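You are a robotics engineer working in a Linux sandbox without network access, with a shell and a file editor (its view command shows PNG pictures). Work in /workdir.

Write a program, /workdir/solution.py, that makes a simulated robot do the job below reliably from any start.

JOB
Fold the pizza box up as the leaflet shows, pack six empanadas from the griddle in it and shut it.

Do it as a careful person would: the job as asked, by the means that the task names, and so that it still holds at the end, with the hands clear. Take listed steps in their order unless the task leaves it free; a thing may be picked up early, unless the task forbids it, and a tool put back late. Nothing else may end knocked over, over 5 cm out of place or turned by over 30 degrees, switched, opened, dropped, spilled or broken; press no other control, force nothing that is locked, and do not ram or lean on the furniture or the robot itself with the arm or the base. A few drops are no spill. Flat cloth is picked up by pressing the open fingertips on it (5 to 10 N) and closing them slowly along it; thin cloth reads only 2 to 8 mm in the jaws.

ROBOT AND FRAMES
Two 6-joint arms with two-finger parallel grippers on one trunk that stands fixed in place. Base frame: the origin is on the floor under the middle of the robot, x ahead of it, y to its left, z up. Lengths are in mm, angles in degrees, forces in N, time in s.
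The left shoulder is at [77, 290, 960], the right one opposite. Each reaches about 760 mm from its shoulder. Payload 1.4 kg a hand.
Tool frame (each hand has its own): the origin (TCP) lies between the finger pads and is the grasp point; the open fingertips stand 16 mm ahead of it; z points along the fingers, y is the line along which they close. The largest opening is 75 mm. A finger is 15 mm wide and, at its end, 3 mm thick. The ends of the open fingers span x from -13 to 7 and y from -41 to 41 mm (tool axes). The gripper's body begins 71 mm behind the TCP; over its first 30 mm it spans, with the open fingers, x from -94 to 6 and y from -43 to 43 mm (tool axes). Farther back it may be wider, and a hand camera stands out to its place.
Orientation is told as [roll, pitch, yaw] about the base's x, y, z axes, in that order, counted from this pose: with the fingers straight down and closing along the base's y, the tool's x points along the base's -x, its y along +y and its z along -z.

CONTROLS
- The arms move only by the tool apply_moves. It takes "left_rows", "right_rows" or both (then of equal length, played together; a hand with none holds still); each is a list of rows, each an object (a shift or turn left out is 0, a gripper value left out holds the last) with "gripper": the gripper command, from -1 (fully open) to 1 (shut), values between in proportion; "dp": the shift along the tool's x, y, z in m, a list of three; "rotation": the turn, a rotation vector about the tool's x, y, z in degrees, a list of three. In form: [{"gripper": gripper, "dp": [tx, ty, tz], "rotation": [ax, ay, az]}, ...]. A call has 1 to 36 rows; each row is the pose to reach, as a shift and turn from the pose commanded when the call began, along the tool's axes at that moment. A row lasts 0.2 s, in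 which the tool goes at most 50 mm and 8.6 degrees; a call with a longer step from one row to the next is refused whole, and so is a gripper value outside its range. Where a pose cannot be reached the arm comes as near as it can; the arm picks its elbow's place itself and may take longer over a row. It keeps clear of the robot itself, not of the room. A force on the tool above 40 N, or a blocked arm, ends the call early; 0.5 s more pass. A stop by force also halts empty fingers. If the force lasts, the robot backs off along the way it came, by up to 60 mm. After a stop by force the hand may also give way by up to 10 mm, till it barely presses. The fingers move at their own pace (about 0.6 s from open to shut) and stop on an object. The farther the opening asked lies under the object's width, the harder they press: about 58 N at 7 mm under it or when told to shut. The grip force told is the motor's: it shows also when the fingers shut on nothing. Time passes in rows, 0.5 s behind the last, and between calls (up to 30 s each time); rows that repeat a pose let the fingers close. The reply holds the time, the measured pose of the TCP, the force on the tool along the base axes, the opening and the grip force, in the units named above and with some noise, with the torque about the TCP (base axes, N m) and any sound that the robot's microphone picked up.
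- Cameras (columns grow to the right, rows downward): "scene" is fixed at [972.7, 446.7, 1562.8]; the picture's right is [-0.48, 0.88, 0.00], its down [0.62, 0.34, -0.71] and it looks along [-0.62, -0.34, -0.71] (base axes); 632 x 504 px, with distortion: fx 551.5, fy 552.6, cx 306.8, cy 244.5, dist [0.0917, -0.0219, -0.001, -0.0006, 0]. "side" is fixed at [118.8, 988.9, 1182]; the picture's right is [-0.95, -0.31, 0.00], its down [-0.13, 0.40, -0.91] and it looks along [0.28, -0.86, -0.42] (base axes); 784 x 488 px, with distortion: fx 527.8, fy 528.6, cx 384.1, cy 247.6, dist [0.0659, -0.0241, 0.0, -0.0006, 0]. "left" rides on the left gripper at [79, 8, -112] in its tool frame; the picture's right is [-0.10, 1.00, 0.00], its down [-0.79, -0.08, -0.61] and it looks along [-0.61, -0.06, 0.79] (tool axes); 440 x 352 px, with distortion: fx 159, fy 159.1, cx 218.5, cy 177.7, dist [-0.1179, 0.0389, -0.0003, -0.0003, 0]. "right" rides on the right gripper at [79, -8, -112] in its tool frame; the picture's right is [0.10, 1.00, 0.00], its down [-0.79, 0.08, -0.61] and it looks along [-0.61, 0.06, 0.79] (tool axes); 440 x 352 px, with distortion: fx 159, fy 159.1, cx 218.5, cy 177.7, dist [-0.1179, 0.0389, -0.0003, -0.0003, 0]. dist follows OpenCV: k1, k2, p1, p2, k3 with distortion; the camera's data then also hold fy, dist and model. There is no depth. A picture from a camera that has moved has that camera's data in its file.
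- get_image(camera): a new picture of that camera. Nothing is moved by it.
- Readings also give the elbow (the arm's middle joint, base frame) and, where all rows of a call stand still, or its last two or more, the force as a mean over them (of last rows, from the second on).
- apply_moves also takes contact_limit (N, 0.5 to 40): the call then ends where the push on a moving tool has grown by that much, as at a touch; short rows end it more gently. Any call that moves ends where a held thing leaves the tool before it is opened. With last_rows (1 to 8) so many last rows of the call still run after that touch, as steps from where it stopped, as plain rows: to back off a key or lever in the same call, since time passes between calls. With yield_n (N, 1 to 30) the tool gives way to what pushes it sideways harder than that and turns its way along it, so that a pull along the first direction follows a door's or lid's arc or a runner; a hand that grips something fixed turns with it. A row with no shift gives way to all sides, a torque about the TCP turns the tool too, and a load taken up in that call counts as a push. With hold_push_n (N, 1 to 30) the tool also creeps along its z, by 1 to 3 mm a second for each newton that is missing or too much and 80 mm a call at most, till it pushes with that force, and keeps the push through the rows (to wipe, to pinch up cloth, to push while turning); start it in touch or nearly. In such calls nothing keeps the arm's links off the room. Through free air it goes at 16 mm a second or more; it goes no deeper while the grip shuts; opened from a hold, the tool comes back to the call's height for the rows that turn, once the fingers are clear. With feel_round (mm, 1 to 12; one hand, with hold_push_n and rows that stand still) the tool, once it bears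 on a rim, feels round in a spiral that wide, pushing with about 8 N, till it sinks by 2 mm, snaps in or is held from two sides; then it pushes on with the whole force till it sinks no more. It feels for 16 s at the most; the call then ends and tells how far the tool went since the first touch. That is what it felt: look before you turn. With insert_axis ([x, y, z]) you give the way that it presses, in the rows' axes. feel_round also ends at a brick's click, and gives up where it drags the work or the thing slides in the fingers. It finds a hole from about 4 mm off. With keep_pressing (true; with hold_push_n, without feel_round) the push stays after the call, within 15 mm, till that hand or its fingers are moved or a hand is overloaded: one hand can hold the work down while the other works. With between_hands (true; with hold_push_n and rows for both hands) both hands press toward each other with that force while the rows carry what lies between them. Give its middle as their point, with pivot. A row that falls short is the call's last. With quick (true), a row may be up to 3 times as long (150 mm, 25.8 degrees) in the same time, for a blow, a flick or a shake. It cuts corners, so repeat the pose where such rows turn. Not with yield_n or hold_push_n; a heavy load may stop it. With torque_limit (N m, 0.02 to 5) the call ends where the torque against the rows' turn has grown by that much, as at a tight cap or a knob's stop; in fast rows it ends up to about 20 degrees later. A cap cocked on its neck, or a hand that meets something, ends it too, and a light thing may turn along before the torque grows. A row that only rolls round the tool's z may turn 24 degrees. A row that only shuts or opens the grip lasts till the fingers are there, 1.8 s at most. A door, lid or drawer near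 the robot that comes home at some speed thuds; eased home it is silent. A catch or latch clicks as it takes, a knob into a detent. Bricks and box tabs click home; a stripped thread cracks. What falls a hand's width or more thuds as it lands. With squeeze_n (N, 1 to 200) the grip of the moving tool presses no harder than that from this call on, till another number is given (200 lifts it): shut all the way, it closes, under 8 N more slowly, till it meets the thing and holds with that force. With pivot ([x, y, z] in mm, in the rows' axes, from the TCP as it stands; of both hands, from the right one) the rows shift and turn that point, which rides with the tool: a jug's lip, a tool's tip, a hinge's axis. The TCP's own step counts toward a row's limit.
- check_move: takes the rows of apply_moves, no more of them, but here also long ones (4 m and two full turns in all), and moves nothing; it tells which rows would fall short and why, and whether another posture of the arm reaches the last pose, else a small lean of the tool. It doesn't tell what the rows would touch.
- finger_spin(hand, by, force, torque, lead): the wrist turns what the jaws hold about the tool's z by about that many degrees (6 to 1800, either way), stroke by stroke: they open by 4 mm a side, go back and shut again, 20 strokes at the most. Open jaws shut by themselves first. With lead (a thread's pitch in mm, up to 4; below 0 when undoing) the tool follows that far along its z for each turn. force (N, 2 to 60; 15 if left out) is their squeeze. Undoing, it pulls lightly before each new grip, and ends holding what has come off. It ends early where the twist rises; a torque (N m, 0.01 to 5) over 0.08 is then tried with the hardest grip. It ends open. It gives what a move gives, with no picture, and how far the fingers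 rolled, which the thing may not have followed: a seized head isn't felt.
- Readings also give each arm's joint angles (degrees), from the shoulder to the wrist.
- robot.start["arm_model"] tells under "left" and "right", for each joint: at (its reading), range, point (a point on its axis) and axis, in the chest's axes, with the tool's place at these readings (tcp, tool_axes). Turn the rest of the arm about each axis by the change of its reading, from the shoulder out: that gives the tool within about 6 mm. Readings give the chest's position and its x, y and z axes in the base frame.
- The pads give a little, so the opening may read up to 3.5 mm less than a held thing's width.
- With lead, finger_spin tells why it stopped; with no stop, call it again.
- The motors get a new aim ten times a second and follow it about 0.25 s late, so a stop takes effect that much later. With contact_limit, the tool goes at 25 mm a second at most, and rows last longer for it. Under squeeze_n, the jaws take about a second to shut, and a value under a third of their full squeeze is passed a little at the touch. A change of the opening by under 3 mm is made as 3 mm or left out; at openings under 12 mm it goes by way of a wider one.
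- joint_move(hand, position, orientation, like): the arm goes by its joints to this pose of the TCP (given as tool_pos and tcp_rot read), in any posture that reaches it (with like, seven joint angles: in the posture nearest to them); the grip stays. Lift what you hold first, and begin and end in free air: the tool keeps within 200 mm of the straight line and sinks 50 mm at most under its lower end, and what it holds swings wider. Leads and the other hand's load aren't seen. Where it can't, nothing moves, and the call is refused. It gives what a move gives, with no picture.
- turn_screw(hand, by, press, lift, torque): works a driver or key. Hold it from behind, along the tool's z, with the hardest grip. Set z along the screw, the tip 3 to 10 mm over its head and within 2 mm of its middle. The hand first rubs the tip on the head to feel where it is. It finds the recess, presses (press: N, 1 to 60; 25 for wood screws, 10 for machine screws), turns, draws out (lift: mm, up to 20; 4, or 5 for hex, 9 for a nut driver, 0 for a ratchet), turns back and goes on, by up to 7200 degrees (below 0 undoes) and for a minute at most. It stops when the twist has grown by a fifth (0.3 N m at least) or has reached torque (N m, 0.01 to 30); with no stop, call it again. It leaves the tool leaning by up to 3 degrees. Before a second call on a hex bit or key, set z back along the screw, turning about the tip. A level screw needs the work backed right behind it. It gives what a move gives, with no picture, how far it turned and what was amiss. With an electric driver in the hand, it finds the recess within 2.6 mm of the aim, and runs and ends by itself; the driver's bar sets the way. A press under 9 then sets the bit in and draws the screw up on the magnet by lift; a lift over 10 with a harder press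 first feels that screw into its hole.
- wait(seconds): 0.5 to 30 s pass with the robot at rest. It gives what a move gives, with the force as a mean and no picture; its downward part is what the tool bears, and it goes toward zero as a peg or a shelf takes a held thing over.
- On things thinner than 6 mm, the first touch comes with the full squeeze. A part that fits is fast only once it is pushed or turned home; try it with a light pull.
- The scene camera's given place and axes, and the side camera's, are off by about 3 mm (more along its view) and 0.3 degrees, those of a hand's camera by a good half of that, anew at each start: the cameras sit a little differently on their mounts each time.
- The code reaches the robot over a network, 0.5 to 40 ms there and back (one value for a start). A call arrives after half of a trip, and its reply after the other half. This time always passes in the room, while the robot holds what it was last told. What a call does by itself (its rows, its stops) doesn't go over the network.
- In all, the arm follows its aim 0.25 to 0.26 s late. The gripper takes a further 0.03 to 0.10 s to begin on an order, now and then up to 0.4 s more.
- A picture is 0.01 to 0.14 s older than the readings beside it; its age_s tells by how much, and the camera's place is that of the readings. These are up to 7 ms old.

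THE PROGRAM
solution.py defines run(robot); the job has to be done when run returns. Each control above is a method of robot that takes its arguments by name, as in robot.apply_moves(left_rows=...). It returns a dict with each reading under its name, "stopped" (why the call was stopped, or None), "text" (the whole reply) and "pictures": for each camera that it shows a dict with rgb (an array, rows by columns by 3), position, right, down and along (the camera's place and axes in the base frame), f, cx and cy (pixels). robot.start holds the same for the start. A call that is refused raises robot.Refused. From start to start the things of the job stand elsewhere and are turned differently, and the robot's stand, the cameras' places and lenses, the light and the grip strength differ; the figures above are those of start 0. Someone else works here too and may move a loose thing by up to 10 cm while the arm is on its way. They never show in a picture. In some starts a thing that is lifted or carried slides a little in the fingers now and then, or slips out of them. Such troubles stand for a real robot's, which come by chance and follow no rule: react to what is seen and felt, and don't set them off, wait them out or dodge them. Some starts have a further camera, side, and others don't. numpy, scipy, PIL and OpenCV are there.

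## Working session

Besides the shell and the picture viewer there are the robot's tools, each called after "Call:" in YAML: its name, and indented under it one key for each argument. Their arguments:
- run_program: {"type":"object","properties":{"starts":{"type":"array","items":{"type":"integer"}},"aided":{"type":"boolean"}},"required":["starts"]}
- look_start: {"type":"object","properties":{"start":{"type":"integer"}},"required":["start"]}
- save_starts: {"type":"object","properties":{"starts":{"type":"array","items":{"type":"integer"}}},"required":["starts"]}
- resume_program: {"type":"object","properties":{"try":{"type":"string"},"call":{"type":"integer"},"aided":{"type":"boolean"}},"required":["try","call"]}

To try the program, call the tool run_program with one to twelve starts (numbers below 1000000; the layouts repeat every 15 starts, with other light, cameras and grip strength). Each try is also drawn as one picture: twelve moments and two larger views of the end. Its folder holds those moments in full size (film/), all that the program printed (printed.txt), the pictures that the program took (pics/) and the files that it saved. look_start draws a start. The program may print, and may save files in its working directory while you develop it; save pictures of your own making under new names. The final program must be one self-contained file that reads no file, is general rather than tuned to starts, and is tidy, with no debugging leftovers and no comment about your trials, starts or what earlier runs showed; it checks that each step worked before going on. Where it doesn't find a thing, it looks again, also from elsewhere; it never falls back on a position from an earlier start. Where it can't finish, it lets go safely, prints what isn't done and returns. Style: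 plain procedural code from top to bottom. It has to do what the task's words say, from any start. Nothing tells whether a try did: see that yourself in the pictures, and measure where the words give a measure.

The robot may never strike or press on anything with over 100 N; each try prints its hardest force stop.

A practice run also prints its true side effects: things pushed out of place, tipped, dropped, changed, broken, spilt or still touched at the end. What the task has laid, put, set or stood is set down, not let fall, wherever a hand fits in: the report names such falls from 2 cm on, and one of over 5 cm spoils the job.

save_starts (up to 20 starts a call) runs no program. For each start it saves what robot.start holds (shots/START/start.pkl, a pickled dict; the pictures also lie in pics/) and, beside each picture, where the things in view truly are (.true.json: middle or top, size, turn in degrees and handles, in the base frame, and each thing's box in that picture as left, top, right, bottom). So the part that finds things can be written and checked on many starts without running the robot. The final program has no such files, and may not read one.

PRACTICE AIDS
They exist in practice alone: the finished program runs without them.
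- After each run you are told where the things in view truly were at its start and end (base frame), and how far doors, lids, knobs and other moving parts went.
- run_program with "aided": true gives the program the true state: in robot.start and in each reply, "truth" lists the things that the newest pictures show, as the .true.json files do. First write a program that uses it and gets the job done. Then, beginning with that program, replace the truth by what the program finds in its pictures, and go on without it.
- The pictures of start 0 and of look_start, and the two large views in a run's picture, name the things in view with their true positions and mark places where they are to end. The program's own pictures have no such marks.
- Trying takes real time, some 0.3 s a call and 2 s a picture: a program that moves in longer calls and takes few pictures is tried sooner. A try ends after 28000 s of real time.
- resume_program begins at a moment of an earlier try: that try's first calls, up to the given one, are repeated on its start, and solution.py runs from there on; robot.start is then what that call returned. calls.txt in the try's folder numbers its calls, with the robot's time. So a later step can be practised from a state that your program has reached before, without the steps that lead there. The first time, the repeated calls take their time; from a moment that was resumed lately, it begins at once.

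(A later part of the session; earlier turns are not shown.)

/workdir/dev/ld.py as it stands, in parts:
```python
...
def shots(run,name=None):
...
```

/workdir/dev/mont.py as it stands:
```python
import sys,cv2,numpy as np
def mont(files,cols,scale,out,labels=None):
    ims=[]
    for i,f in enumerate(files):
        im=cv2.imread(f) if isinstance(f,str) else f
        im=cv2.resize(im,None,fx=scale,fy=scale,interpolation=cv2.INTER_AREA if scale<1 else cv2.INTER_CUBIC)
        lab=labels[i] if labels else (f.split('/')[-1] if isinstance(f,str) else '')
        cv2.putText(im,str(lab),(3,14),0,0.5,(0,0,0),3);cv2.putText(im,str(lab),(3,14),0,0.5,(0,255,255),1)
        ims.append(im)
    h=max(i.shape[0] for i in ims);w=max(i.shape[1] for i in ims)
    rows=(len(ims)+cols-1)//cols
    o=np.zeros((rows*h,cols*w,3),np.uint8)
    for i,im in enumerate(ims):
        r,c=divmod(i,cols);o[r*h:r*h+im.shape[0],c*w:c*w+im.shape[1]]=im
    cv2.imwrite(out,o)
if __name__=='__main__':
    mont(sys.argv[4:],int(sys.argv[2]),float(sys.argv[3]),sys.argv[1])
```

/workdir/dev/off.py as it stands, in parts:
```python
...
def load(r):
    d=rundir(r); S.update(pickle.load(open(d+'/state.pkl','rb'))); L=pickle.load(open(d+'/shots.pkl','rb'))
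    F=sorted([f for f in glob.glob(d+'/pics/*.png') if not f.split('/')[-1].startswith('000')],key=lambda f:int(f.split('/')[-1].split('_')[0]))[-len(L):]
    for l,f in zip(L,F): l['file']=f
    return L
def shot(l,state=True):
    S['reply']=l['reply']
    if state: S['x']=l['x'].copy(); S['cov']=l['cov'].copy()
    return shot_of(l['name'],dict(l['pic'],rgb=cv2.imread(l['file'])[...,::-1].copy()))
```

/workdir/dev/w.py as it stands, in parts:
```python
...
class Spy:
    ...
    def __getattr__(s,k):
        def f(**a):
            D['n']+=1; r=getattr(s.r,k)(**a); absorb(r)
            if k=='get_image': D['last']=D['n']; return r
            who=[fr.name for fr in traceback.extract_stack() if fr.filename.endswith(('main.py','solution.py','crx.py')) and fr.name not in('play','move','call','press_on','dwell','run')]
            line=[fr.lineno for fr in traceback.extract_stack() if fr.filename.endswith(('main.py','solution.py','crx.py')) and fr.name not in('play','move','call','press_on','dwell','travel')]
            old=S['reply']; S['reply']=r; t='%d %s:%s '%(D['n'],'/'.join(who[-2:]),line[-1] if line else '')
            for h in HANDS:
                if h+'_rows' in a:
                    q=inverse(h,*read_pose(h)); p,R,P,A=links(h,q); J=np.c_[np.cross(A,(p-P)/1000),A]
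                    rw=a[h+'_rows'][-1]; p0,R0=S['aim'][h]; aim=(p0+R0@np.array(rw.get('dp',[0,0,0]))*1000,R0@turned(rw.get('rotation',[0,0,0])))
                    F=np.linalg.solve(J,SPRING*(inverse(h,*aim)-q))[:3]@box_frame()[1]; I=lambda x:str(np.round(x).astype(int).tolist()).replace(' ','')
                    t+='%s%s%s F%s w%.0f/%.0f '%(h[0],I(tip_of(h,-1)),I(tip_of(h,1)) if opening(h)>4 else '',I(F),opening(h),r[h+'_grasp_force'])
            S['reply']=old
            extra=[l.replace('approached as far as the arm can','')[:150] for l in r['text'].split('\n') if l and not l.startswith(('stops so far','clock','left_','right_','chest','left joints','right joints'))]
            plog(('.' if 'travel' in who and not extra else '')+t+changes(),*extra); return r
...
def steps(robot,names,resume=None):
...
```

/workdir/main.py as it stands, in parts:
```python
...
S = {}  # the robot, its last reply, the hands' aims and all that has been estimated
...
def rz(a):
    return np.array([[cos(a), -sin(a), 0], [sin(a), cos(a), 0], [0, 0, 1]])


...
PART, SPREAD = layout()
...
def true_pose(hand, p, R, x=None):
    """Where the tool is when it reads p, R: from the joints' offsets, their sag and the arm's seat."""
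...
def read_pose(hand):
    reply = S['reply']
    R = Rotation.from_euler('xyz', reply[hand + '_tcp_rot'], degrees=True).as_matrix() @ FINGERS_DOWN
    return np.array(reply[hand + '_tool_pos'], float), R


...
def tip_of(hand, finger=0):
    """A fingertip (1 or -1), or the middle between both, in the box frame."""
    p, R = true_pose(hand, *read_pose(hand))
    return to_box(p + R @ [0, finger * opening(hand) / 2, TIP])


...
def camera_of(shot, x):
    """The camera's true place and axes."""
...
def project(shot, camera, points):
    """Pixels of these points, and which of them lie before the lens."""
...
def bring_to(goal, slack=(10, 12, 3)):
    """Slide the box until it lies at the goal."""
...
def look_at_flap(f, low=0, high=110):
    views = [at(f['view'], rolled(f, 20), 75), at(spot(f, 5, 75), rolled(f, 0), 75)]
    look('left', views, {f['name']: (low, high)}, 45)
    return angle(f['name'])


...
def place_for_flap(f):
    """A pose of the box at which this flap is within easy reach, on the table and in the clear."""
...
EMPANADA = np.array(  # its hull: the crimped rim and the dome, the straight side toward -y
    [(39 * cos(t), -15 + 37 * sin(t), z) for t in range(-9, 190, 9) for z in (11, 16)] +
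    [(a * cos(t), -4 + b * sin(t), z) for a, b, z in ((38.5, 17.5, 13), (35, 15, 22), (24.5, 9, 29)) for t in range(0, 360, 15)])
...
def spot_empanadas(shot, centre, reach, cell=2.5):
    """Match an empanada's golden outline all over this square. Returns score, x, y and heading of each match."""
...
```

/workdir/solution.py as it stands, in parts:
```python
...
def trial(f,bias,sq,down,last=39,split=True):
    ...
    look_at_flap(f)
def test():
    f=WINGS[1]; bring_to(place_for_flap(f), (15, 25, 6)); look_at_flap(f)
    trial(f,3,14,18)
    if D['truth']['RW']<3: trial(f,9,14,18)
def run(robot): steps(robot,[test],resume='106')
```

Call:
resume_program:
  try: "106_start7"
  call: 313
  aided: true

```text
start 7: the program ran to its end; ended at 627 s after 38 calls; force stops 0; side effects: none; picture: runs/107_start7/film.png
truly, at the start (base frame, mm): pizza box middle [421.0, 233.0, 741.0], turned -3.0 degrees; empanada middle [461.0, -321.0, 757.0], turned 119.0 degrees; pizza box inside top [422.0, 235.0, 743.0], turned -3.0 degrees; empanada middle [375.0, -134.0, 757.0], turned 120.0 degrees; empanada middle [445.0, -101.0, 757.0], turned 113.0 degrees; empanada middle [532.0, -288.0, 757.0], turned 110.0 degrees; empanada middle [489.0, -195.0, 757.0], turned 121.0 degrees; empanada middle [418.0, -228.0, 757.0], turned 112.0 degrees; griddle middle [455.0, -211.0, 745.0], turned 25.0 degrees; pizza box left front ear middle [287.0, 113.0, 741.0], turned to -0.0 degrees (shut 90.0, open 0.0); pizza box wall top middle [412.0, 77.0, 741.0], turned to -0.0 degrees (shut 90.0, open 0.0); pizza box front wall middle [414.0, 106.0, 741.0], turned to -0.0 degrees (shut 90.0, open 0.0); pizza box inner wall middle [410.0, 49.0, 741.0], turned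 to -0.0 degrees (shut 90.0, open 0.0); pizza box left side middle [295.0, 241.0, 741.0], turned to 0.0 degrees (shut 90.0, open 0.0); sponge middle [310.0, -540.0, 836.0], turned 0.0 degrees; pizza box right front ear middle [541.0, 98.0, 741.0], turned to -0.0 degrees (shut 90.0, open 0.0)
truly, at the end (base frame, mm): pizza box middle [384.0, 72.0, 742.0], turned 3.0 degrees; empanada middle [461.0, -321.0, 757.0], turned 119.0 degrees; pizza box inside top [384.0, 74.0, 743.0], turned 3.0 degrees; empanada middle [375.0, -134.0, 757.0], turned 120.0 degrees; empanada middle [445.0, -101.0, 757.0], turned 113.0 degrees; empanada middle [532.0, -288.0, 757.0], turned 110.0 degrees; empanada middle [489.0, -195.0, 757.0], turned 121.0 degrees; empanada middle [418.0, -228.0, 757.0], turned 112.0 degrees; pizza box right lid wing middle [486.0, 331.0, 742.0], turned to 0.1 degrees (shut 90.0, open 0.0); pizza box lid middle [369.0, 321.0, 741.0], turned to 0.0 degrees (shut 90.0, open 0.0); pizza box right back ear middle [452.0, 172.0, 767.0], turned to 95.0 degrees (shut 90.0, open 0.0); pizza box lid flap middle [362.0, 438.0, 742.0], turned to 0.3 degrees (shut 90.0, open 0.0); sponge middle [310.0, -540.0, 836.0], turned 0.0 degrees; pizza box back wall middle [377.0, 199.0, 742.0], turned to -0.0 degrees (shut 90.0, open 0.0); pizza box left lid wing middle [252.0, 317.0, 742.0], turned to 0.2 degrees (shut 90.0, open 0.0); pizza box left back ear middle [305.0, 163.0, 768.0], turned to 96.4 degrees (shut 90.0, open 0.0)
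truly, parts that move: pizza box left front ear turns from 90 (shut) to 0 (open) degrees: -0 at the start, -1.2 to 154.8 on the way, 89.6 at the end; pizza box wall top turns from 90 (shut) to 0 (open) degrees: -0 at the start, -0 to 81.4 on the way, 81.4 at the end; pizza box front wall turns from 90 (shut) to 0 (open) degrees: -0 at the start, -0 to 91.5 on the way, 89.5 at the end; pizza box inner wall turns from 90 (shut) to 0 (open) degrees: -0 at the start, -0 to 122.3 on the way, 97.7 at the end; pizza box left side turns from 90 (shut) to 0 (open) degrees: 0 at the start, 0 to 135.5 on the way, 88.8 at the end; pizza box right front ear turns from 90 (shut) to 0 (open) degrees: -0 at the start, -1.4 to 152.5 on the way, 89.6 at the end; pizza box back wall turns from 90 (shut) to 0 (open) degrees: -0 at the start, -2.9 to 1 on the way, -0 at the end; pizza box right side turns from 90 (shut) to 0 (open) degrees: 0 at the start, 0 to 135.4 on the way, 89.8 at the end
```

```bash
cd /workdir; grep -v '^\.' runs/107_start7/log.txt | sed 's/stopped in row \([0-9]*\).*hand):/row\1/' | cut -c1-150 | tail -n +7
```

```text
== trial 3 14 18
326 test/trial:9 l[89,254,3][149,254,0] F[2,0,-6] w60/0 
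327 test/trial:11 l[88,254,2][139,253,-1] F[-1,0,-21] w51/15 
328 test/trial:19 l[87,254,2][138,254,2] F[-4,-1,-18] w51/14 RW=4
329 test/trial:19 l[87,255,3][138,255,4] F[-1,-1,-18] w51/12 RW=7
330 test/trial:19 l[86,253,2][137,253,6] F[-6,0,-18] w51/12 RW=10
331 test/trial:19 l[85,254,2][136,254,8] F[-4,0,-18] w51/11 RW=13
332 test/trial:19 l[87,253,3][119,253,7] F[1,0,-19] w32/0 RW=0
333 test/trial:22 l[75,253,73][150,253,74] F[32,-2,3] w75/0 
>> look t610/941 box 385,75,3 err [ 2.  3. -1.] WT 90(81) IW 90(98) 
== trial 9 14 18
339 test/trial:9 l[90,255,3][150,255,0] F[2,0,-12] w60/0 
340 test/trial:11 l[86,255,1][137,255,-2] F[0,0,-27] w51/0 
341 test/trial:19 l[88,255,2][137,255,2] F[-4,0,-18] w49/16 RW=4
342 test/trial:19 l[88,255,3][137,255,5] F[-1,0,-19] w49/15 RW=8
343 test/trial:19 l[87,255,2][136,255,6] F[-6,0,-19] w49/14 RW=10
344 test/trial:19 l[86,256,2][134,255,8] F[-4,-1,-19] w49/13 RW=13
345 test/trial:19 l[85,256,2][133,256,10] F[-4,0,-19] w49/13 RW=15
346 test/trial:19 l[87,256,2][112,256,7] F[1,-1,-20] w26/0 box=(384,72,742,3,0) RW=0
347 test/trial:22 l[76,254,72][151,253,72] F[19,0,1] w75/0 
>> look t627/964 box 387,75,3 err [3. 3. 0.] WT 90(81) IW 90(98) 
>> END t627/964 box 387,75,3 err [3. 3. 0.] WT 90(81) IW 90(98) 
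```

```bash
cd /workdir; python3 - <<'E'
s=open('solution.py').read()
s=s[:s.index('def test():')]+'''def test():
    f=WINGS[1]; bring_to(place_for_flap(f), (15, 25, 6)); look_at_flap(f)
    trial(f,4,19,20)
    f=LID_FLAP; look_at_flap(f)
    trial(f,4,24,20)
    f=WINGS[-1]; bring_to(place_for_flap(f), (15, 25, 6)); look_at_flap(f)
    trial(f,4,19,23)
def run(robot): steps(robot,[test],resume='106')
'''
open('solution.py','w').write(s)
E
```

```text
(no output)
```

Call:
resume_program:
  try: "106_start7"
  call: 313
  aided: true

```text
start 7: the program ran to its end; ended at 680 s after 75 calls; force stops 0; side effects: none; picture: runs/108_start7/film.png
truly, at the start (base frame, mm): pizza box middle [421.0, 233.0, 741.0], turned -3.0 degrees; empanada middle [461.0, -321.0, 757.0], turned 119.0 degrees; pizza box inside top [422.0, 235.0, 743.0], turned -3.0 degrees; empanada middle [375.0, -134.0, 757.0], turned 120.0 degrees; empanada middle [445.0, -101.0, 757.0], turned 113.0 degrees; empanada middle [532.0, -288.0, 757.0], turned 110.0 degrees; empanada middle [489.0, -195.0, 757.0], turned 121.0 degrees; empanada middle [418.0, -228.0, 757.0], turned 112.0 degrees; griddle middle [455.0, -211.0, 745.0], turned 25.0 degrees; pizza box left front ear middle [287.0, 113.0, 741.0], turned to -0.0 degrees (shut 90.0, open 0.0); pizza box wall top middle [412.0, 77.0, 741.0], turned to -0.0 degrees (shut 90.0, open 0.0); pizza box front wall middle [414.0, 106.0, 741.0], turned to -0.0 degrees (shut 90.0, open 0.0); pizza box inner wall middle [410.0, 49.0, 741.0], turned to -0.0 degrees (shut 90.0, open 0.0); pizza box left side middle [295.0, 241.0, 741.0], turned to 0.0 degrees (shut 90.0, open 0.0); sponge middle [310.0, -540.0, 836.0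], turned 0.0 degrees; pizza box right front ear middle [541.0, 98.0, 741.0], turned to -0.0 degrees (shut 90.0, open 0.0)
truly, at the end (base frame, mm): pizza box middle [413.0, 73.0, 742.0], turned 1.0 degrees; empanada middle [461.0, -321.0, 757.0], turned 119.0 degrees; pizza box inside top [413.0, 75.0, 743.0], turned 1.0 degrees; empanada middle [375.0, -135.0, 757.0], turned 120.0 degrees; empanada middle [445.0, -101.0, 757.0], turned 113.0 degrees; empanada middle [532.0, -288.0, 757.0], turned 110.0 degrees; empanada middle [489.0, -195.0, 757.0], turned 121.0 degrees; empanada middle [418.0, -228.0, 757.0], turned 112.0 degrees; sponge middle [310.0, -540.0, 836.0], turned 0.0 degrees; pizza box left lid wing middle [293.0, 325.0, 743.0], turned to 5.0 degrees (shut 90.0, open 0.0); pizza box lid middle [410.0, 322.0, 741.0], turned to 0.1 degrees (shut 90.0, open 0.0); pizza box left back ear middle [339.0, 167.0, 767.0], turned to 96.3 degrees (shut 90.0, open 0.0); pizza box lid flap middle [408.0, 440.0, 742.0], turned to 0.1 degrees (shut 90.0, open 0.0); pizza box back wall middle [411.0, 200.0, 742.0], turned to -0.1 degrees (shut 90.0, open 0.0); pastry ball middle [310.0, -670.0, 836.0], turned 83.0 degrees; pizza box right back ear middle [485.0, 170.0, 767.0], turned to 94.8 degrees (shut 90.0, open 0.0)
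truly, parts that move: pizza box left front ear turns from 90 (shut) to 0 (open) degrees: -0 at the start, -0 to -0 on the way, -0 at the end; pizza box wall top turns from 90 (shut) to 0 (open) degrees: -0 at the start, -0 to 81.4 on the way, 81.4 at the end; pizza box front wall turns from 90 (shut) to 0 (open) degrees: -0 at the start, -0 to 89.5 on the way, 89.5 at the end; pizza box inner wall turns from 90 (shut) to 0 (open) degrees: -0 at the start, -0 to 97.8 on the way, 97.8 at the end; pizza box left side turns from 90 (shut) to 0 (open) degrees: 0 at the start, 0 to 89.9 on the way, 89.9 at the end; pizza box right front ear turns from 90 (shut) to 0 (open) degrees: -0 at the start, -0 to -0 on the way, -0 at the end; pizza box right back ear turns from 90 (shut) to 0 (open) degrees: 95 at the start, 94.8 to 95 on the way, 94.8 at the end; pizza box back wall turns from 90 (shut) to 0 (open) degrees: -0 at the start, -0.3 to -0 on the way, -0.1 at the end
```

```bash
cd /workdir; grep -v '^\.' runs/108_start7/log.txt | sed 's/stopped in row \([0-9]*\).*hand):/row\1/; s/test\/trial//' | cut -c1-120 | tail -n +7
```

```text
== trial 4 19 20
326 :9 l[89,254,3][149,254,0] F[3,0,-7] w60/0 
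327 :11 l[86,255,1][136,255,-2] F[4,-1,-24] w50/16 box=(383,73,742,4,0)
328 :19 l[86,254,2][136,254,2] F[-6,0,-20] w50/15 RW=5
329 :19 l[85,255,1][135,255,3] F[0,-1,-20] w50/16 RW=8
330 :19 l[85,254,2][134,254,6] F[-6,0,-20] w50/16 RW=11
331 :19 l[84,254,2][133,254,8] F[1,-1,-21] w49/16 RW=15
332 :19 l[84,254,2][132,255,10] F[-4,-1,-21] w49/16 RW=16
333 :19 l[89,254,3] F[1,0,-22] w2/0 box=(384,73,742,4,0) RW=1
334 :22 l[81,255,70][156,255,71] F[10,-1,1] w75/0 
>> look t614/54 box 386,76,4 err [ 2.  3. -0.] WT 90(81) IW 90(98) 
>> look t620/61 box 386,76,4 err [ 2.  3. -0.] WT 90(81) IW 90(98) 
== trial 4 24 20
344 :9 l[1,339,4][1,399,1] F[0,0,-8] w60/0 
345 :11 l[2,340,3][2,391,1] F[-1,-4,-24] w51/22 box=(384,75,742,4,0)
346 :19 l[2,340,4][2,391,3] F[-3,-5,-20] w50/20 LF=3
347 :19 l[2,341,4][2,390,5] F[2,-3,-20] w49/21 LF=6
348 :19 l[2,341,4][2,390,7] F[1,-4,-20] w49/20 LF=9
349 :19 l[3,348,4][3,387,9] F[0,-4,-20] w39/21 box=(384,72,742,3,0) LF=10
350 :19 l[2,347,4][2,386,11] F[0,-5,-20] w39/21 LF=12
351 :19 l[5,349,3][5,359,5] F[2,-1,-19] w10/0 box=(384,73,742,3,0) LF=0
352 :22 l[4,344,68][3,419,69] F[1,0,1] w75/0 box=(384,72,742,3,0)
>> look t638/82 box 386,75,4 err [2. 3. 1.] WT 90(81) IW 90(98) 
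== shove -1 [421.5  75.    0. ] 
358 bring_to/shove:854 l[-102,61,29] F[1,-2,-1] w2/33 box=(385,72,742,4,0)
359 bring_to/shove:857 l[-85,66,101][-45,64,101] F[1,0,1] w40/0 box=(414,73,742,1,0) LS=90
>> look t655/106 box 416,78,1 err [ 2.  5. -0.] WT 90(81) IW 90(98) 
>> look t660/116 box 414,76,1 err [ 0.  3. -0.] RBE 91(95) WT 90(81) IW 90(98) 
== trial 4 19 23
371 :9 l[-148,254,1][-88,254,4] F[0,0,-8] w60/0 
372 :11 l[-140,254,0][-91,254,3] F[5,-3,-27] w49/0 box=(413,73,742,1,0)
373 :19 l[-138,254,3][-90,254,3] F[5,0,-24] w48/16 LW=3
374 :19 l[-138,254,5][-90,254,3] F[5,0,-23] w48/16 LW=6
375 :19 l[-137,254,7][-90,254,3] F[10,1,-24] w48/15 LW=8
376 :19 l[-136,254,9][-89,253,3] F[4,2,-23] w47/16 LW=12
377 :19 l[-135,254,11][-89,254,4] F[5,2,-23] w47/15 LW=15
378 :19 l[-134,254,13][-89,254,3] F[7,2,-22] w47/17 LW=18
379 :19 l[-134,254,15][-90,254,4] F[8,1,-20] w46/9 LW=21
380 :19 l[-133,254,16][-95,254,4] F[6,1,-17] w40/8 LW=22
381 :19 l[-125,253,14][-96,253,3] F[6,0,-15] w31/0 LW=5
382 :22 l[-161,252,69][-86,251,69] F[-3,0,2] w75/0 
>> look t680/154 box 414,77,1 err [ 1.  4. -0.] LBE 93(96) RBE 91(95) WT 89(81) IW 90(98) 
>> END t680/154 box 414,77,1 err [ 1.  4. -0.] LBE 93(96) RBE 91(95) WT 89(81) IW 90(98) 
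```

```bash
cd /workdir; awk '/MARK survey/{f=1} /MARK fold_sides/{f=0} f' runs/106_start3/log.txt | grep -v '^\.' | grep -v 'take_aim\|back_off' | sed 's/fold_flap\///; s/stopped in row \([0-9]*\).*hand):/row\1/; s/the held thing left the tool.*/LEFT/' | cut -c1-140 | sed -n '7,75p'
```

```text
36 crack:952 l[83,33,67][158,33,68] F[28,-4,3] w75/0 box=(388,211,742,-6,0)
>> look t62/102 box 385,210,-6 err [-3. -1.  0.]  
== crack right side 
42 crack:940 l[91,39,2][157,39,-2] F[9,-1,-6] w66/0 
43 crack:942 l[90,36,-3][149,36,-6] F[-3,0,-20] w59/16 box=(389,211,741,-5,0)
44 crack:950 l[95,37,3][139,37,27] F[-34,6,-18] w50/0 box=(383,211,741,-6,0) RS=13 row7 the force on the tool passed its limit at 40 N (the 
!! crack row7 the force on the tool passed its limit at 40 N (the readings are from 
>> look t80/129 box 378,210,-6 err [-4. -1. -0.]  
== raise_flap [384. 207.   4.] 0 0 right side 
54 raise_flap:969 l[83,39,3][158,39,-1] F[3,0,-3] w75/0 
55 raise_flap:973 l[92,39,24] F[0,-1,2] w0/46 box=(352,213,742,-6,0) RS=10
56 raise_flap:987 l[88,40,70][147,40,69] F[8,-1,3] w60/0 
>> look t95/151 box 348,212,-6 err [-4. -1.  0.]  
== raise_flap [384. 207.   4.] 0 0 right side 
62 raise_flap:969 l[84,39,2][158,39,-1] F[4,-1,-2] w75/0 
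63 raise_flap:973 l[93,38,30] F[-5,1,1] w0/0 box=(328,216,741,-6,0)
64 raise_flap:987 l[88,39,70][148,39,69] F[4,0,3] w60/0 
>> look t110/172 box 323,214,-6 err [-5. -2.  0.]  
== raise_flap [384. 207.   4.] 0 0 right side 
70 raise_flap:969 l[83,39,3][158,39,-1] F[7,-1,-3] w75/0 
71 raise_flap:973 l[91,38,37][97,38,37] F[-1,1,-2] w6/33 box=(298,218,741,-6,0) RS=62
72 raise_flap:979 l[78,43,42] F[7,-1,-2] w3/42 box=(307,215,741,-5,0) RS=78
73 raise_flap:987 l[89,38,70][148,37,69] F[0,1,2] w60/0 box=(299,216,742,-5,0) RS=36
>> look t125/199 box 295,214,-5 err [-4. -2. -0.]  
== bring_to [384. 207.   4.] 
== drag [384. 207.   4.] 
79 bring_to/drag:868 l[65,6,2][58,80,1] F[0,0,-8] w74/0 box=(299,216,741,-5,0)
80 bring_to/drag:869 l[152,7,1][144,82,1] F[6,0,-8] w75/0 box=(355,211,741,-5,0)
81 bring_to/drag:871 l[151,7,89][144,82,89] F[-3,0,1] w75/0 box=(356,211,742,-5,0)
>> look t144/224 box 352,210,-5 err [-4. -1. -0.]  
== drag [384. 207.   4.] 
87 bring_to/drag:868 l[27,6,1][20,81,1] F[2,-1,-8] w75/0 box=(356,211,741,-5,0)
88 bring_to/drag:869 l[57,6,1][49,80,1] F[10,0,-8] w75/0 box=(375,208,741,-5,0)
89 bring_to/drag:871 l[55,5,89][48,79,89] F[0,1,2] w75/0 box=(376,208,741,-5,0)
>> look t161/247 box 372,207,-5 err [-4. -1. -0.]  
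>> look t166/254 box 372,207,-5 err [-4. -1. -0.]  
== raise_flap [384. 207.   4.] 48 7 right side 
99 raise_flap:969 l[94,40,7][151,40,7] F[4,-1,-1] w58/0 
100 raise_flap:973 l[95,41,20] F[-2,0,1] w2/60 box=(370,211,742,-5,0) RS=88
101 raise_flap:979 l[92,40,22] F[6,-2,0] w2/60 box=(377,209,743,3,1) RS=87
102 raise_flap:982 l[77,41,13] F[-2,0,-7] w2/60 box=(379,211,741,4,0) RFE=-1 RS=136 RBE=-1
103 raise_flap:984 box=(378,211,741,4,0) RFE=-2 RBE=-2
104 raise_flap:986 l[93,40,21] F[8,-2,-1] w2/60 box=(380,206,742,4,0) RFE=-1 RS=88 RBE=-1
105 raise_flap:987 l[91,38,70][151,38,69] F[-7,3,1] w60/0 box=(380,207,742,4,0) RS=80
>> look t195/309 box 376,206,4 err [-4. -1. -0.]  
== bring_to [414. 207.   0.] 
== shove 1 [414. 207.   0.] 
111 bring_to/shove:854 l[100,59,29] F[-4,2,-1] w2/30 box=(379,207,742,4,0) RS=90
112 bring_to/shove:857 l[121,53,98][161,50,98] F[10,-3,4] w40/0 box=(414,207,742,0,0) RS=80
>> look t209/331 box 410,206,0 err [-4. -1.  0.]  
>> look t214/339 box 410,205,0 err [-4. -2.  0.]  
== crack left side 
122 crack:940 l[-159,58,-1][-93,59,2] F[-2,0,-4] w66/0 
123 crack:942 l[-154,58,-2][-96,58,1] F[4,-2,-21] w58/17 box=(413,207,741,0,0)
124 crack:950 l[-126,57,20][-96,57,2] F[3,-1,-12] w35/0 LS=9
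125 crack:952 l[-163,56,67][-88,57,66] F[-4,1,2] w75/0 box=(413,206,741,0,0)
>> look t230/361 box 408,206,0 err [-5. -0.  0.]  
== raise_flap [414. 207.   0.] 0 0 left side 
131 raise_flap:969 l[-160,59,0][-85,59,3] F[-1,0,-1] w75/0 
132 raise_flap:973 l[-111,60,37] F[4,0,3] w0/45 box=(435,206,742,0,0)
133 raise_flap:987 l[-151,60,72][-91,60,72] F[-6,1,3] w60/0 
>> look t245/381 box 430,205,0 err [-5. -1.  0.]  
== raise_flap [414. 207.   0.] 0 0 left side 
139 raise_flap:969 l[-161,57,0][-86,57,3] F[1,1,-2] w75/0 
140 raise_flap:973 l[-110,58,36] F[-4,1,3] w0/46 box=(447,208,742,1,0) LS=7
141 raise_flap:987 l[-153,59,72][-93,59,72] F[-1,3,3] w60/0 
>> look t260/401 box 442,207,1 err [-5. -1. -0.]  
== crack left side 
147 crack:940 l[-159,58,-1][-93,58,2] F[-1,0,-5] w66/0 
```

```bash
cd /workdir; awk '/MARK fold_lid_flaps/{f=1} f' runs/106_start5/log.txt | grep -v '^\.' | grep -v 'take_aim\|back_off' | sed 's/pack_one\///; s/stopped in row \([0-9]*\).*hand):/row\1/; s/the held thing left the tool.*/LEFT/; s/WT.*//' | grep -v 'carry_to\|^>> look' | cut -c1-120 | sed -n '1,90p'; grep -h -i "empanada" runs/106_start5/printed.txt | head -3; ls runs/106_start5 | head -30
```

```text
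MARK fold_lid_flaps 398
== bring_to [387.  58.   3.] 
== shove 1 [387.  58.   3.] 
400 bring_to/shove:854 l[102,60,28] F[-8,4,0] w2/33 box=(385,67,742,5,0)
401 bring_to/shove:857 l[84,48,97][125,47,97] F[-12,7,-1] w40/0 box=(387,58,742,3,0)
== pack_one [-45. -48.] 
422 pack/pack_one:1409 r[-92,-275,11][-71,-216,11] F[1,1,-3] w63/0 
423 close_gently:1381 r[-90,-270,10][-72,-220,10] F[2,1,-1] w53/0 
424 close_gently:1381 r[-89,-265,9][-76,-227,9] F[1,0,-1] w41/3 
425 close_gently:1382 
== pack_one [-45.   2.] 
== pack_one [-45.   2.] 
454 pack/pack_one:1409 r[-57,-187,14][-29,-132,15] F[4,3,-4] w62/0 
455 close_gently:1381 r[-54,-182,14][-30,-135,15] F[4,3,-4] w53/0 
456 close_gently:1381 r[-52,-177,12][-33,-140,12] F[3,3,-2] w41/2  row1 LEFT
457 close_gently:1382 
458 close_gently:1381 r[-55,-183,12][-31,-136,12] F[3,3,-2] w52/0 
459 close_gently:1381 r[-52,-177,12][-34,-141,12] F[3,2,-2] w41/4  row1 LEFT
460 close_gently:1382 
== pack_one [-45.  52.] 62.0 
474 pack/pack_one:1409 r[-4,-319,15][25,-265,15] F[4,0,-5] w62/0 
475 close_gently:1381 r[-2,-315,14][22,-269,14] F[5,1,-4] w52/0 
476 close_gently:1381 r[0,-310,14][19,-274,14] F[3,1,-4] w40/4 
477 close_gently:1382 
== pack_one [ 45. -48.] 
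491 pack/pack_one:1409 r[36,-255,16][58,-196,16] F[2,1,-4] w63/0 
492 close_gently:1381 r[38,-249,15][56,-201,15] F[3,1,-3] w51/0 
493 close_gently:1381 r[40,-244,15][54,-206,15] F[4,1,-3] w40/4 
494 close_gently:1382 
== pack_one [45.  2.] 62.0 
508 pack/pack_one:1409 r[91,-370,17][112,-312,17] F[6,1,-4] w62/0 
509 close_gently:1381 r[92,-365,15][110,-316,15] F[8,1,-3] w52/0 
510 close_gently:1381 r[94,-359,15][108,-322,15] F[9,1,-3] w40/4 
511 close_gently:1382 
== pack_one [45. 52.] 
525 pack/pack_one:1409 r[123,-301,17][155,-247,17] F[7,2,-3] w63/0 
526 close_gently:1381 r[125,-297,14][151,-251,15] F[9,2,-2] w53/0 
527 close_gently:1381 r[127,-292,14][148,-257,14] F[9,2,-2] w41/0  row1 LEFT
528 close_gently:1382 
529 close_gently:1381 r[125,-297,14][150,-253,14] F[9,2,-2] w52/0 
530 close_gently:1381 r[128,-292,14][147,-257,14] F[9,2,-2] w40/0 
531 close_gently:1382 
532 close_gently:1381 r[125,-297,14][150,-252,14] F[9,2,-2] w52/0 
533 close_gently:1381 r[127,-292,14][147,-257,14] F[9,2,-2] w40/0 
534 close_gently:1382 
535 close_gently:1381 r[125,-297,14][150,-252,14] F[9,2,-2] w52/0 
536 close_gently:1381 r[128,-292,14][147,-258,14] F[9,2,-2] w39/0 
537 close_gently:1382 
538 close_gently:1381 r[125,-298,14][150,-252,14] F[9,2,-2] w52/0 
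539 close_gently:1381 r[128,-291,14][147,-259,14] F[9,2,-2] w37/0 
540 close_gently:1382 
!! pack_one the jaws found no empanada
== pack_one [45. 52.] 
== pack_one [45. 52.] 
== pack_one [45. 52.] 
== pack_one [45. 52.] 
== pack_one [45. 52.] 
== pack_one [45. 52.] 
== pack_one [45. 52.] 
== pack_one [45. 52.] 
== pack_one [45. 52.] 
== pack_one [45. 52.] 
== pack_one [45. 52.] 
== pack_one [45. 52.] 
== pack_one [45. 52.] 
!!!! not all six empanadas are in the box
>> END t1521/2560 box 389,59,4 err [2. 1. 1.] IW 90(96) 
FAILED not all six empanadas are in the box
calls.txt
film
film.png
log.txt
mark_find_blank.pkl
mark_fold_ears.pkl
mark_fold_front.pkl
mark_fold_lid_flaps.pkl
mark_fold_sides.pkl
mark_survey.pkl
mark_to_work_place.pkl
pics
printed.txt
shots.pkl
solution.py
state.pkl
```

```bash
cd /workdir; sed -n '/^5[12][0-9] /p;/^55[0-9] /p' runs/106_start5/calls.txt | grep get_image; ls runs/106_start5/pics | tail -70 | grep png | head -5; cat dev/off.py | head -30; python3 - <<'E'
import pickle,numpy as np
sh=pickle.load(open('/workdir/runs/106_start5/shots.pkl','rb'))
for s in sh:
    if s['n']>398 and s['n']<575 and s['T']:
        print(s['n'],np.round(s['reply']['right_tool_pos']).astype(int).tolist(),[(np.round(t['centre']).astype(int).tolist(),round(t['yaw']),round(t['tilt'])) for t in s['T'] if t['name']=='empanada' and t['centre'][1]<-100 and (s['n']<412 or t['centre'][0]>520 or 435<s['n']<455)])
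E
```

```text
517 983.0 s get_image
519 984.4 s get_image
522 989.4 s get_image
524 991.6 s get_image
550 1025.1 s get_image
552 1033.4 s get_image
554 1042.3 s get_image
557 1052.4 s get_image
559 1054.6 s get_image
726_right.png
728_right.png
730_right.png
732_right.png
734_right.png
"offline helpers"
import sys,glob,pickle; sys.path[:0]=['/workdir','/workdir/dev']
import numpy as np,cv2,main
from main import *
from mont import mont
from t1 import draw
np.set_printoptions(precision=1,suppress=True,linewidth=200)
def rundir(r): return glob.glob('/workdir/runs/%s'%r+('' if 'start' in r else '*'))[0]
def load(r):
    d=rundir(r); S.update(pickle.load(open(d+'/state.pkl','rb'))); L=pickle.load(open(d+'/shots.pkl','rb'))
    F=sorted([f for f in glob.glob(d+'/pics/*.png') if not f.split('/')[-1].startswith('000')],key=lambda f:int(f.split('/')[-1].split('_')[0]))[-len(L):]
    for l,f in zip(L,F): l['file']=f
    return L
def shot(l,state=True):
    S['reply']=l['reply']
    if state: S['x']=l['x'].copy(); S['cov']=l['cov'].copy()
    return shot_of(l['name'],dict(l['pic'],rgb=cv2.imread(l['file'])[...,::-1].copy()))
403 [269, -447, 983] [([352, -103, 757], 153, 0), ([507, -276, 757], 160, 0), ([446, -163, 757], 162, 0), ([539, -205, 757], 151, 0), ([413, -234, 757], 153, 0), ([320, -191, 757], 161, 0)]
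405 [269, -447, 983] [([352, -103, 757], 153, 0), ([507, -276, 757], 160, 0), ([446, -163, 757], 162, 0), ([539, -205, 757], 151, 0), ([413, -234, 757], 153, 0), ([320, -191, 757], 161, 0)]
408 [372, 38, 929] [([352, -103, 757], 153, 0), ([507, -276, 757], 160, 0), ([446, -163, 757], 162, 0), ([539, -205, 757], 151, 0), ([413, -234, 757], 153, 0), ([320, -191, 757], 161, 0)]
410 [372, 38, 928] [([352, -103, 757], 153, 0), ([507, -276, 757], 160, 0), ([446, -163, 757], 162, 0), ([539, -205, 757], 151, 0), ([413, -234, 757], 153, 0), ([320, -191, 757], 161, 0)]
412 [351, -206, 956] [([539, -205, 757], 151, 0)]
414 [462, -204, 950] [([539, -205, 757], 151, 0)]
416 [550, -202, 916] [([539, -205, 757], 151, 0)]
419 [314, -197, 827] [([539, -205, 757], 151, 0)]
421 [315, -196, 798] [([539, -205, 757], 151, 0)]
431 [371, 35, 929] [([539, -205, 757], 151, 0)]
433 [372, 34, 928] [([539, -205, 757], 151, 0)]
436 [345, -106, 830] [([507, -276, 757], 160, 0), ([446, -163, 757], 162, 0), ([539, -205, 757], 151, 0), ([413, -234, 757], 153, 0), ([352, -103, 757], 153, 0)]
438 [347, -107, 799] [([507, -276, 757], 160, 0), ([446, -163, 757], 162, 0), ([539, -205, 757], 151, 0), ([413, -234, 757], 153, 0), ([352, -103, 757], 153, 0)]
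440 [374, 31, 927] [([507, -276, 757], 160, 0), ([446, -163, 757], 162, 0), ([539, -205, 757], 151, 0), ([413, -234, 757], 153, 0), ([352, -103, 757], 153, 0)]
442 [373, 33, 927] [([507, -276, 757], 160, 0), ([446, -163, 757], 162, 0), ([539, -205, 757], 151, 0), ([413, -234, 757], 153, 0), ([352, -103, 757], 153, 0)]
444 [352, -203, 957] [([507, -276, 757], 160, 0), ([446, -163, 757], 162, 0), ([539, -205, 757], 151, 0), ([413, -234, 757], 153, 0), ([352, -103, 757], 153, 0)]
446 [461, -198, 950] [([507, -276, 757], 160, 0), ([446, -163, 757], 162, 0), ([539, -205, 757], 151, 0), ([413, -234, 757], 153, 0), ([352, -103, 757], 153, 0)]
448 [550, -198, 918] [([507, -276, 757], 160, 0), ([446, -163, 757], 162, 0), ([539, -205, 757], 151, 0), ([413, -234, 757], 153, 0), ([352, -103, 757], 153, 0)]
451 [344, -107, 830] [([507, -276, 757], 160, 0), ([446, -163, 757], 162, 0), ([539, -205, 757], 151, 0), ([413, -234, 757], 153, 0), ([352, -103, 757], 153, 0)]
453 [346, -107, 800] [([507, -276, 757], 160, 0), ([446, -163, 757], 162, 0), ([539, -205, 757], 151, 0), ([413, -234, 757], 153, 0), ([352, -103, 757], 153, 0)]
466 [370, 35, 929] [([539, -205, 757], 150, 0)]
468 [372, 36, 930] [([539, -205, 757], 150, 0)]
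471 [406, -233, 829] [([539, -205, 757], 150, 0)]
473 [408, -233, 799] [([539, -205, 757], 150, 0)]
483 [370, 33, 924] [([539, -205, 757], 150, 0)]
485 [372, 34, 929] [([539, -205, 757], 150, 0)]
488 [441, -167, 829] [([539, -205, 757], 150, 0)]
490 [443, -166, 798] [([539, -205, 757], 150, 0)]
500 [376, 33, 931] [([539, -205, 757], 150, 0)]
502 [374, 34, 930] [([539, -205, 757], 150, 0)]
505 [501, -279, 825] [([539, -205, 757], 150, 0)]
507 [501, -277, 793] [([539, -205, 757], 150, 0)]
517 [372, 34, 922] [([539, -205, 757], 150, 0)]
519 [373, 36, 926] [([539, -205, 757], 150, 0)]
522 [533, -204, 828] [([539, -205, 757], 150, 0)]
524 [536, -202, 798] [([539, -205, 757], 150, 0)]
546 [372, 36, 926] [([540, -205, 757], 151, 0)]
548 [373, 36, 926] [([540, -205, 757], 151, 0)]
550 [350, -204, 953] [([540, -205, 757], 151, 0)]
552 [460, -201, 948] [([540, -205, 757], 151, 0)]
554 [549, -201, 915] [([540, -205, 757], 151, 0)]
557 [534, -207, 825] [([540, -205, 757], 151, 0)]
559 [535, -204, 796] [([540, -205, 757], 151, 0)]
561 [372, 35, 925] [([540, -205, 757], 151, 0)]
563 [371, 36, 926] [([540, -205, 757], 151, 0)]
565 [348, -214, 954] [([540, -205, 757], 151, 0)]
567 [459, -208, 948] [([540, -205, 757], 151, 0)]
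569 [549, -205, 916] [([540, -205, 757], 151, 0)]
572 [534, -206, 824] [([540, -205, 757], 151, 0)]
574 [533, -203, 794] [([540, -205, 757], 151, 0)]
```

```bash
cd /workdir; cat > dev/t9.py <<'E'
from off import *
L={l['n']:l for l in load('106_start5')}; ims=[]
for n in (421,453,507,522,524,559):
    l=L[n]; s=shot(l); T=[t for t in l['T'] if t['name']=='empanada']
    tip=true_pose('right',*read_pose('right'))[0]
    t=min(T,key=lambda t:np.linalg.norm(np.array(t['centre'][:2])-tip[:2]))
    f=spot_empanadas(s,np.array(t['centre'][:2]),20)
    print(n,np.round(t['centre']),round(t['yaw']),f, 'table',S['x'][2].round(1),'tip',tip_of('right'))
    im=s['picture']['rgb'].copy()
    for e in f[:1]:
        P=EMPANADA@rz(e[3]).T+[e[1],e[2],S['x'][2]]
        px=project(s,camera_of(s,S['x']),P)[0]; cv2.polylines(im,[cv2.convexHull(np.rint(px).astype(np.int32))],True,(0,255,0),1)
    ims.append(cv2.resize(im[60:300,100:340],None,fx=1.6,fy=1.6))
cv2.imwrite('dev/out/a.png',np.vstack([np.hstack(ims[:3]),np.hstack(ims[3:])])[...,::-1])
print(S['x'][PART['right']], np.sqrt(np.diag(S['cov']))[PART['right']])
E
PYTHONPATH=dev python3 dev/t9.py
```

```text
Traceback (most recent call last):
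  File "/workdir/dev/t9.py", line 1, in <module>
    from off import *
  File "/workdir/dev/off.py", line 3, in <module>
    import numpy as np,cv2,main
ModuleNotFoundError: No module named 'cv2'
```

View /workdir/dev/out/a.png

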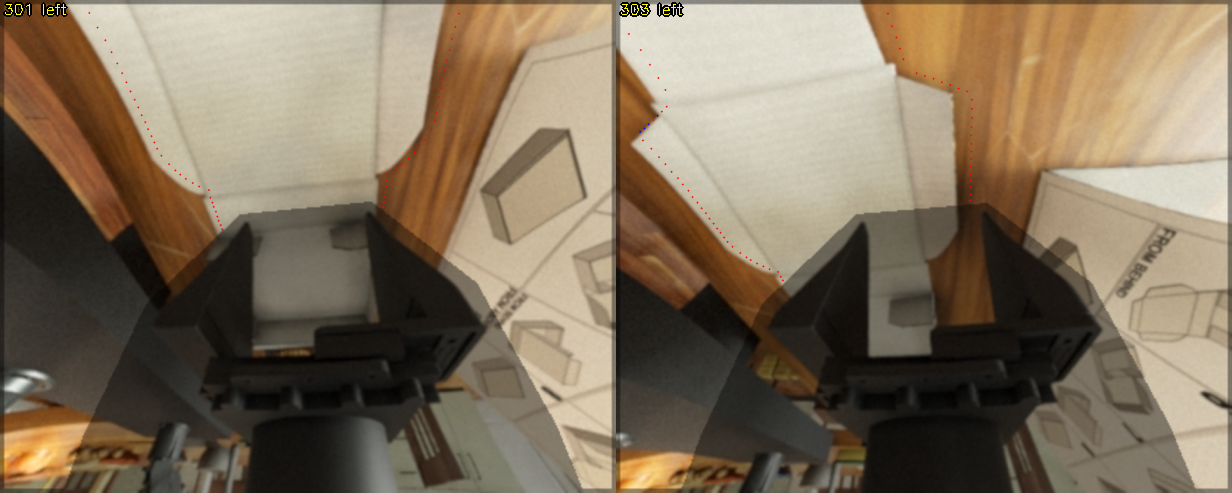

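```bash
cd /workdir; python3 dev/t9.py
```

```text
421 [ 320. -191.  757.] 161 [array([   0.3,  322.6, -191. ,  164.1])] table 740.2 tip [ -81.6 -245.2   47.6]
453 [ 352. -103.  757.] 153 [array([   0.3,  356.2, -102.7,  156.6])] table 740.2 tip [ -45.5 -158.5   48.8]
507 [ 507. -276.  757.] 159 [array([   0.4,  510.6, -273.6,  163.9])] table 740.2 tip [ 100.3 -343.7   48.3]
522 [ 539. -205.  757.] 150 [array([   0.5,  543.2, -205.4,  152.8])] table 740.2 tip [ 137.1 -273.4   81.3]
524 [ 539. -205.  757.] 150 [array([   0.4,  543.1, -204.5,  154. ])] table 740.2 tip [ 140.2 -272.6   51.9]
559 [ 540. -205.  757.] 151 [] table 740.2 tip [ 139.  -273.1   49.3]
[ -0.5  -1.    0.7  -3.5  -1.    4.5   0.1  -0.    0.4   0.4 -11.3  -0.2  -1.4  -0.5  -1.2  -0.   -0.4   1.9   0.2  -0.1  -0.1  -0. ] [0.5 0.7 0.6 0.4 0.2 0.2 0.  0.1 0.2 0.4 1.6 1.3 2.7 0.2 0.2 0.5 0.5 0.7 0.9 0.1 0.1 0.2]
```

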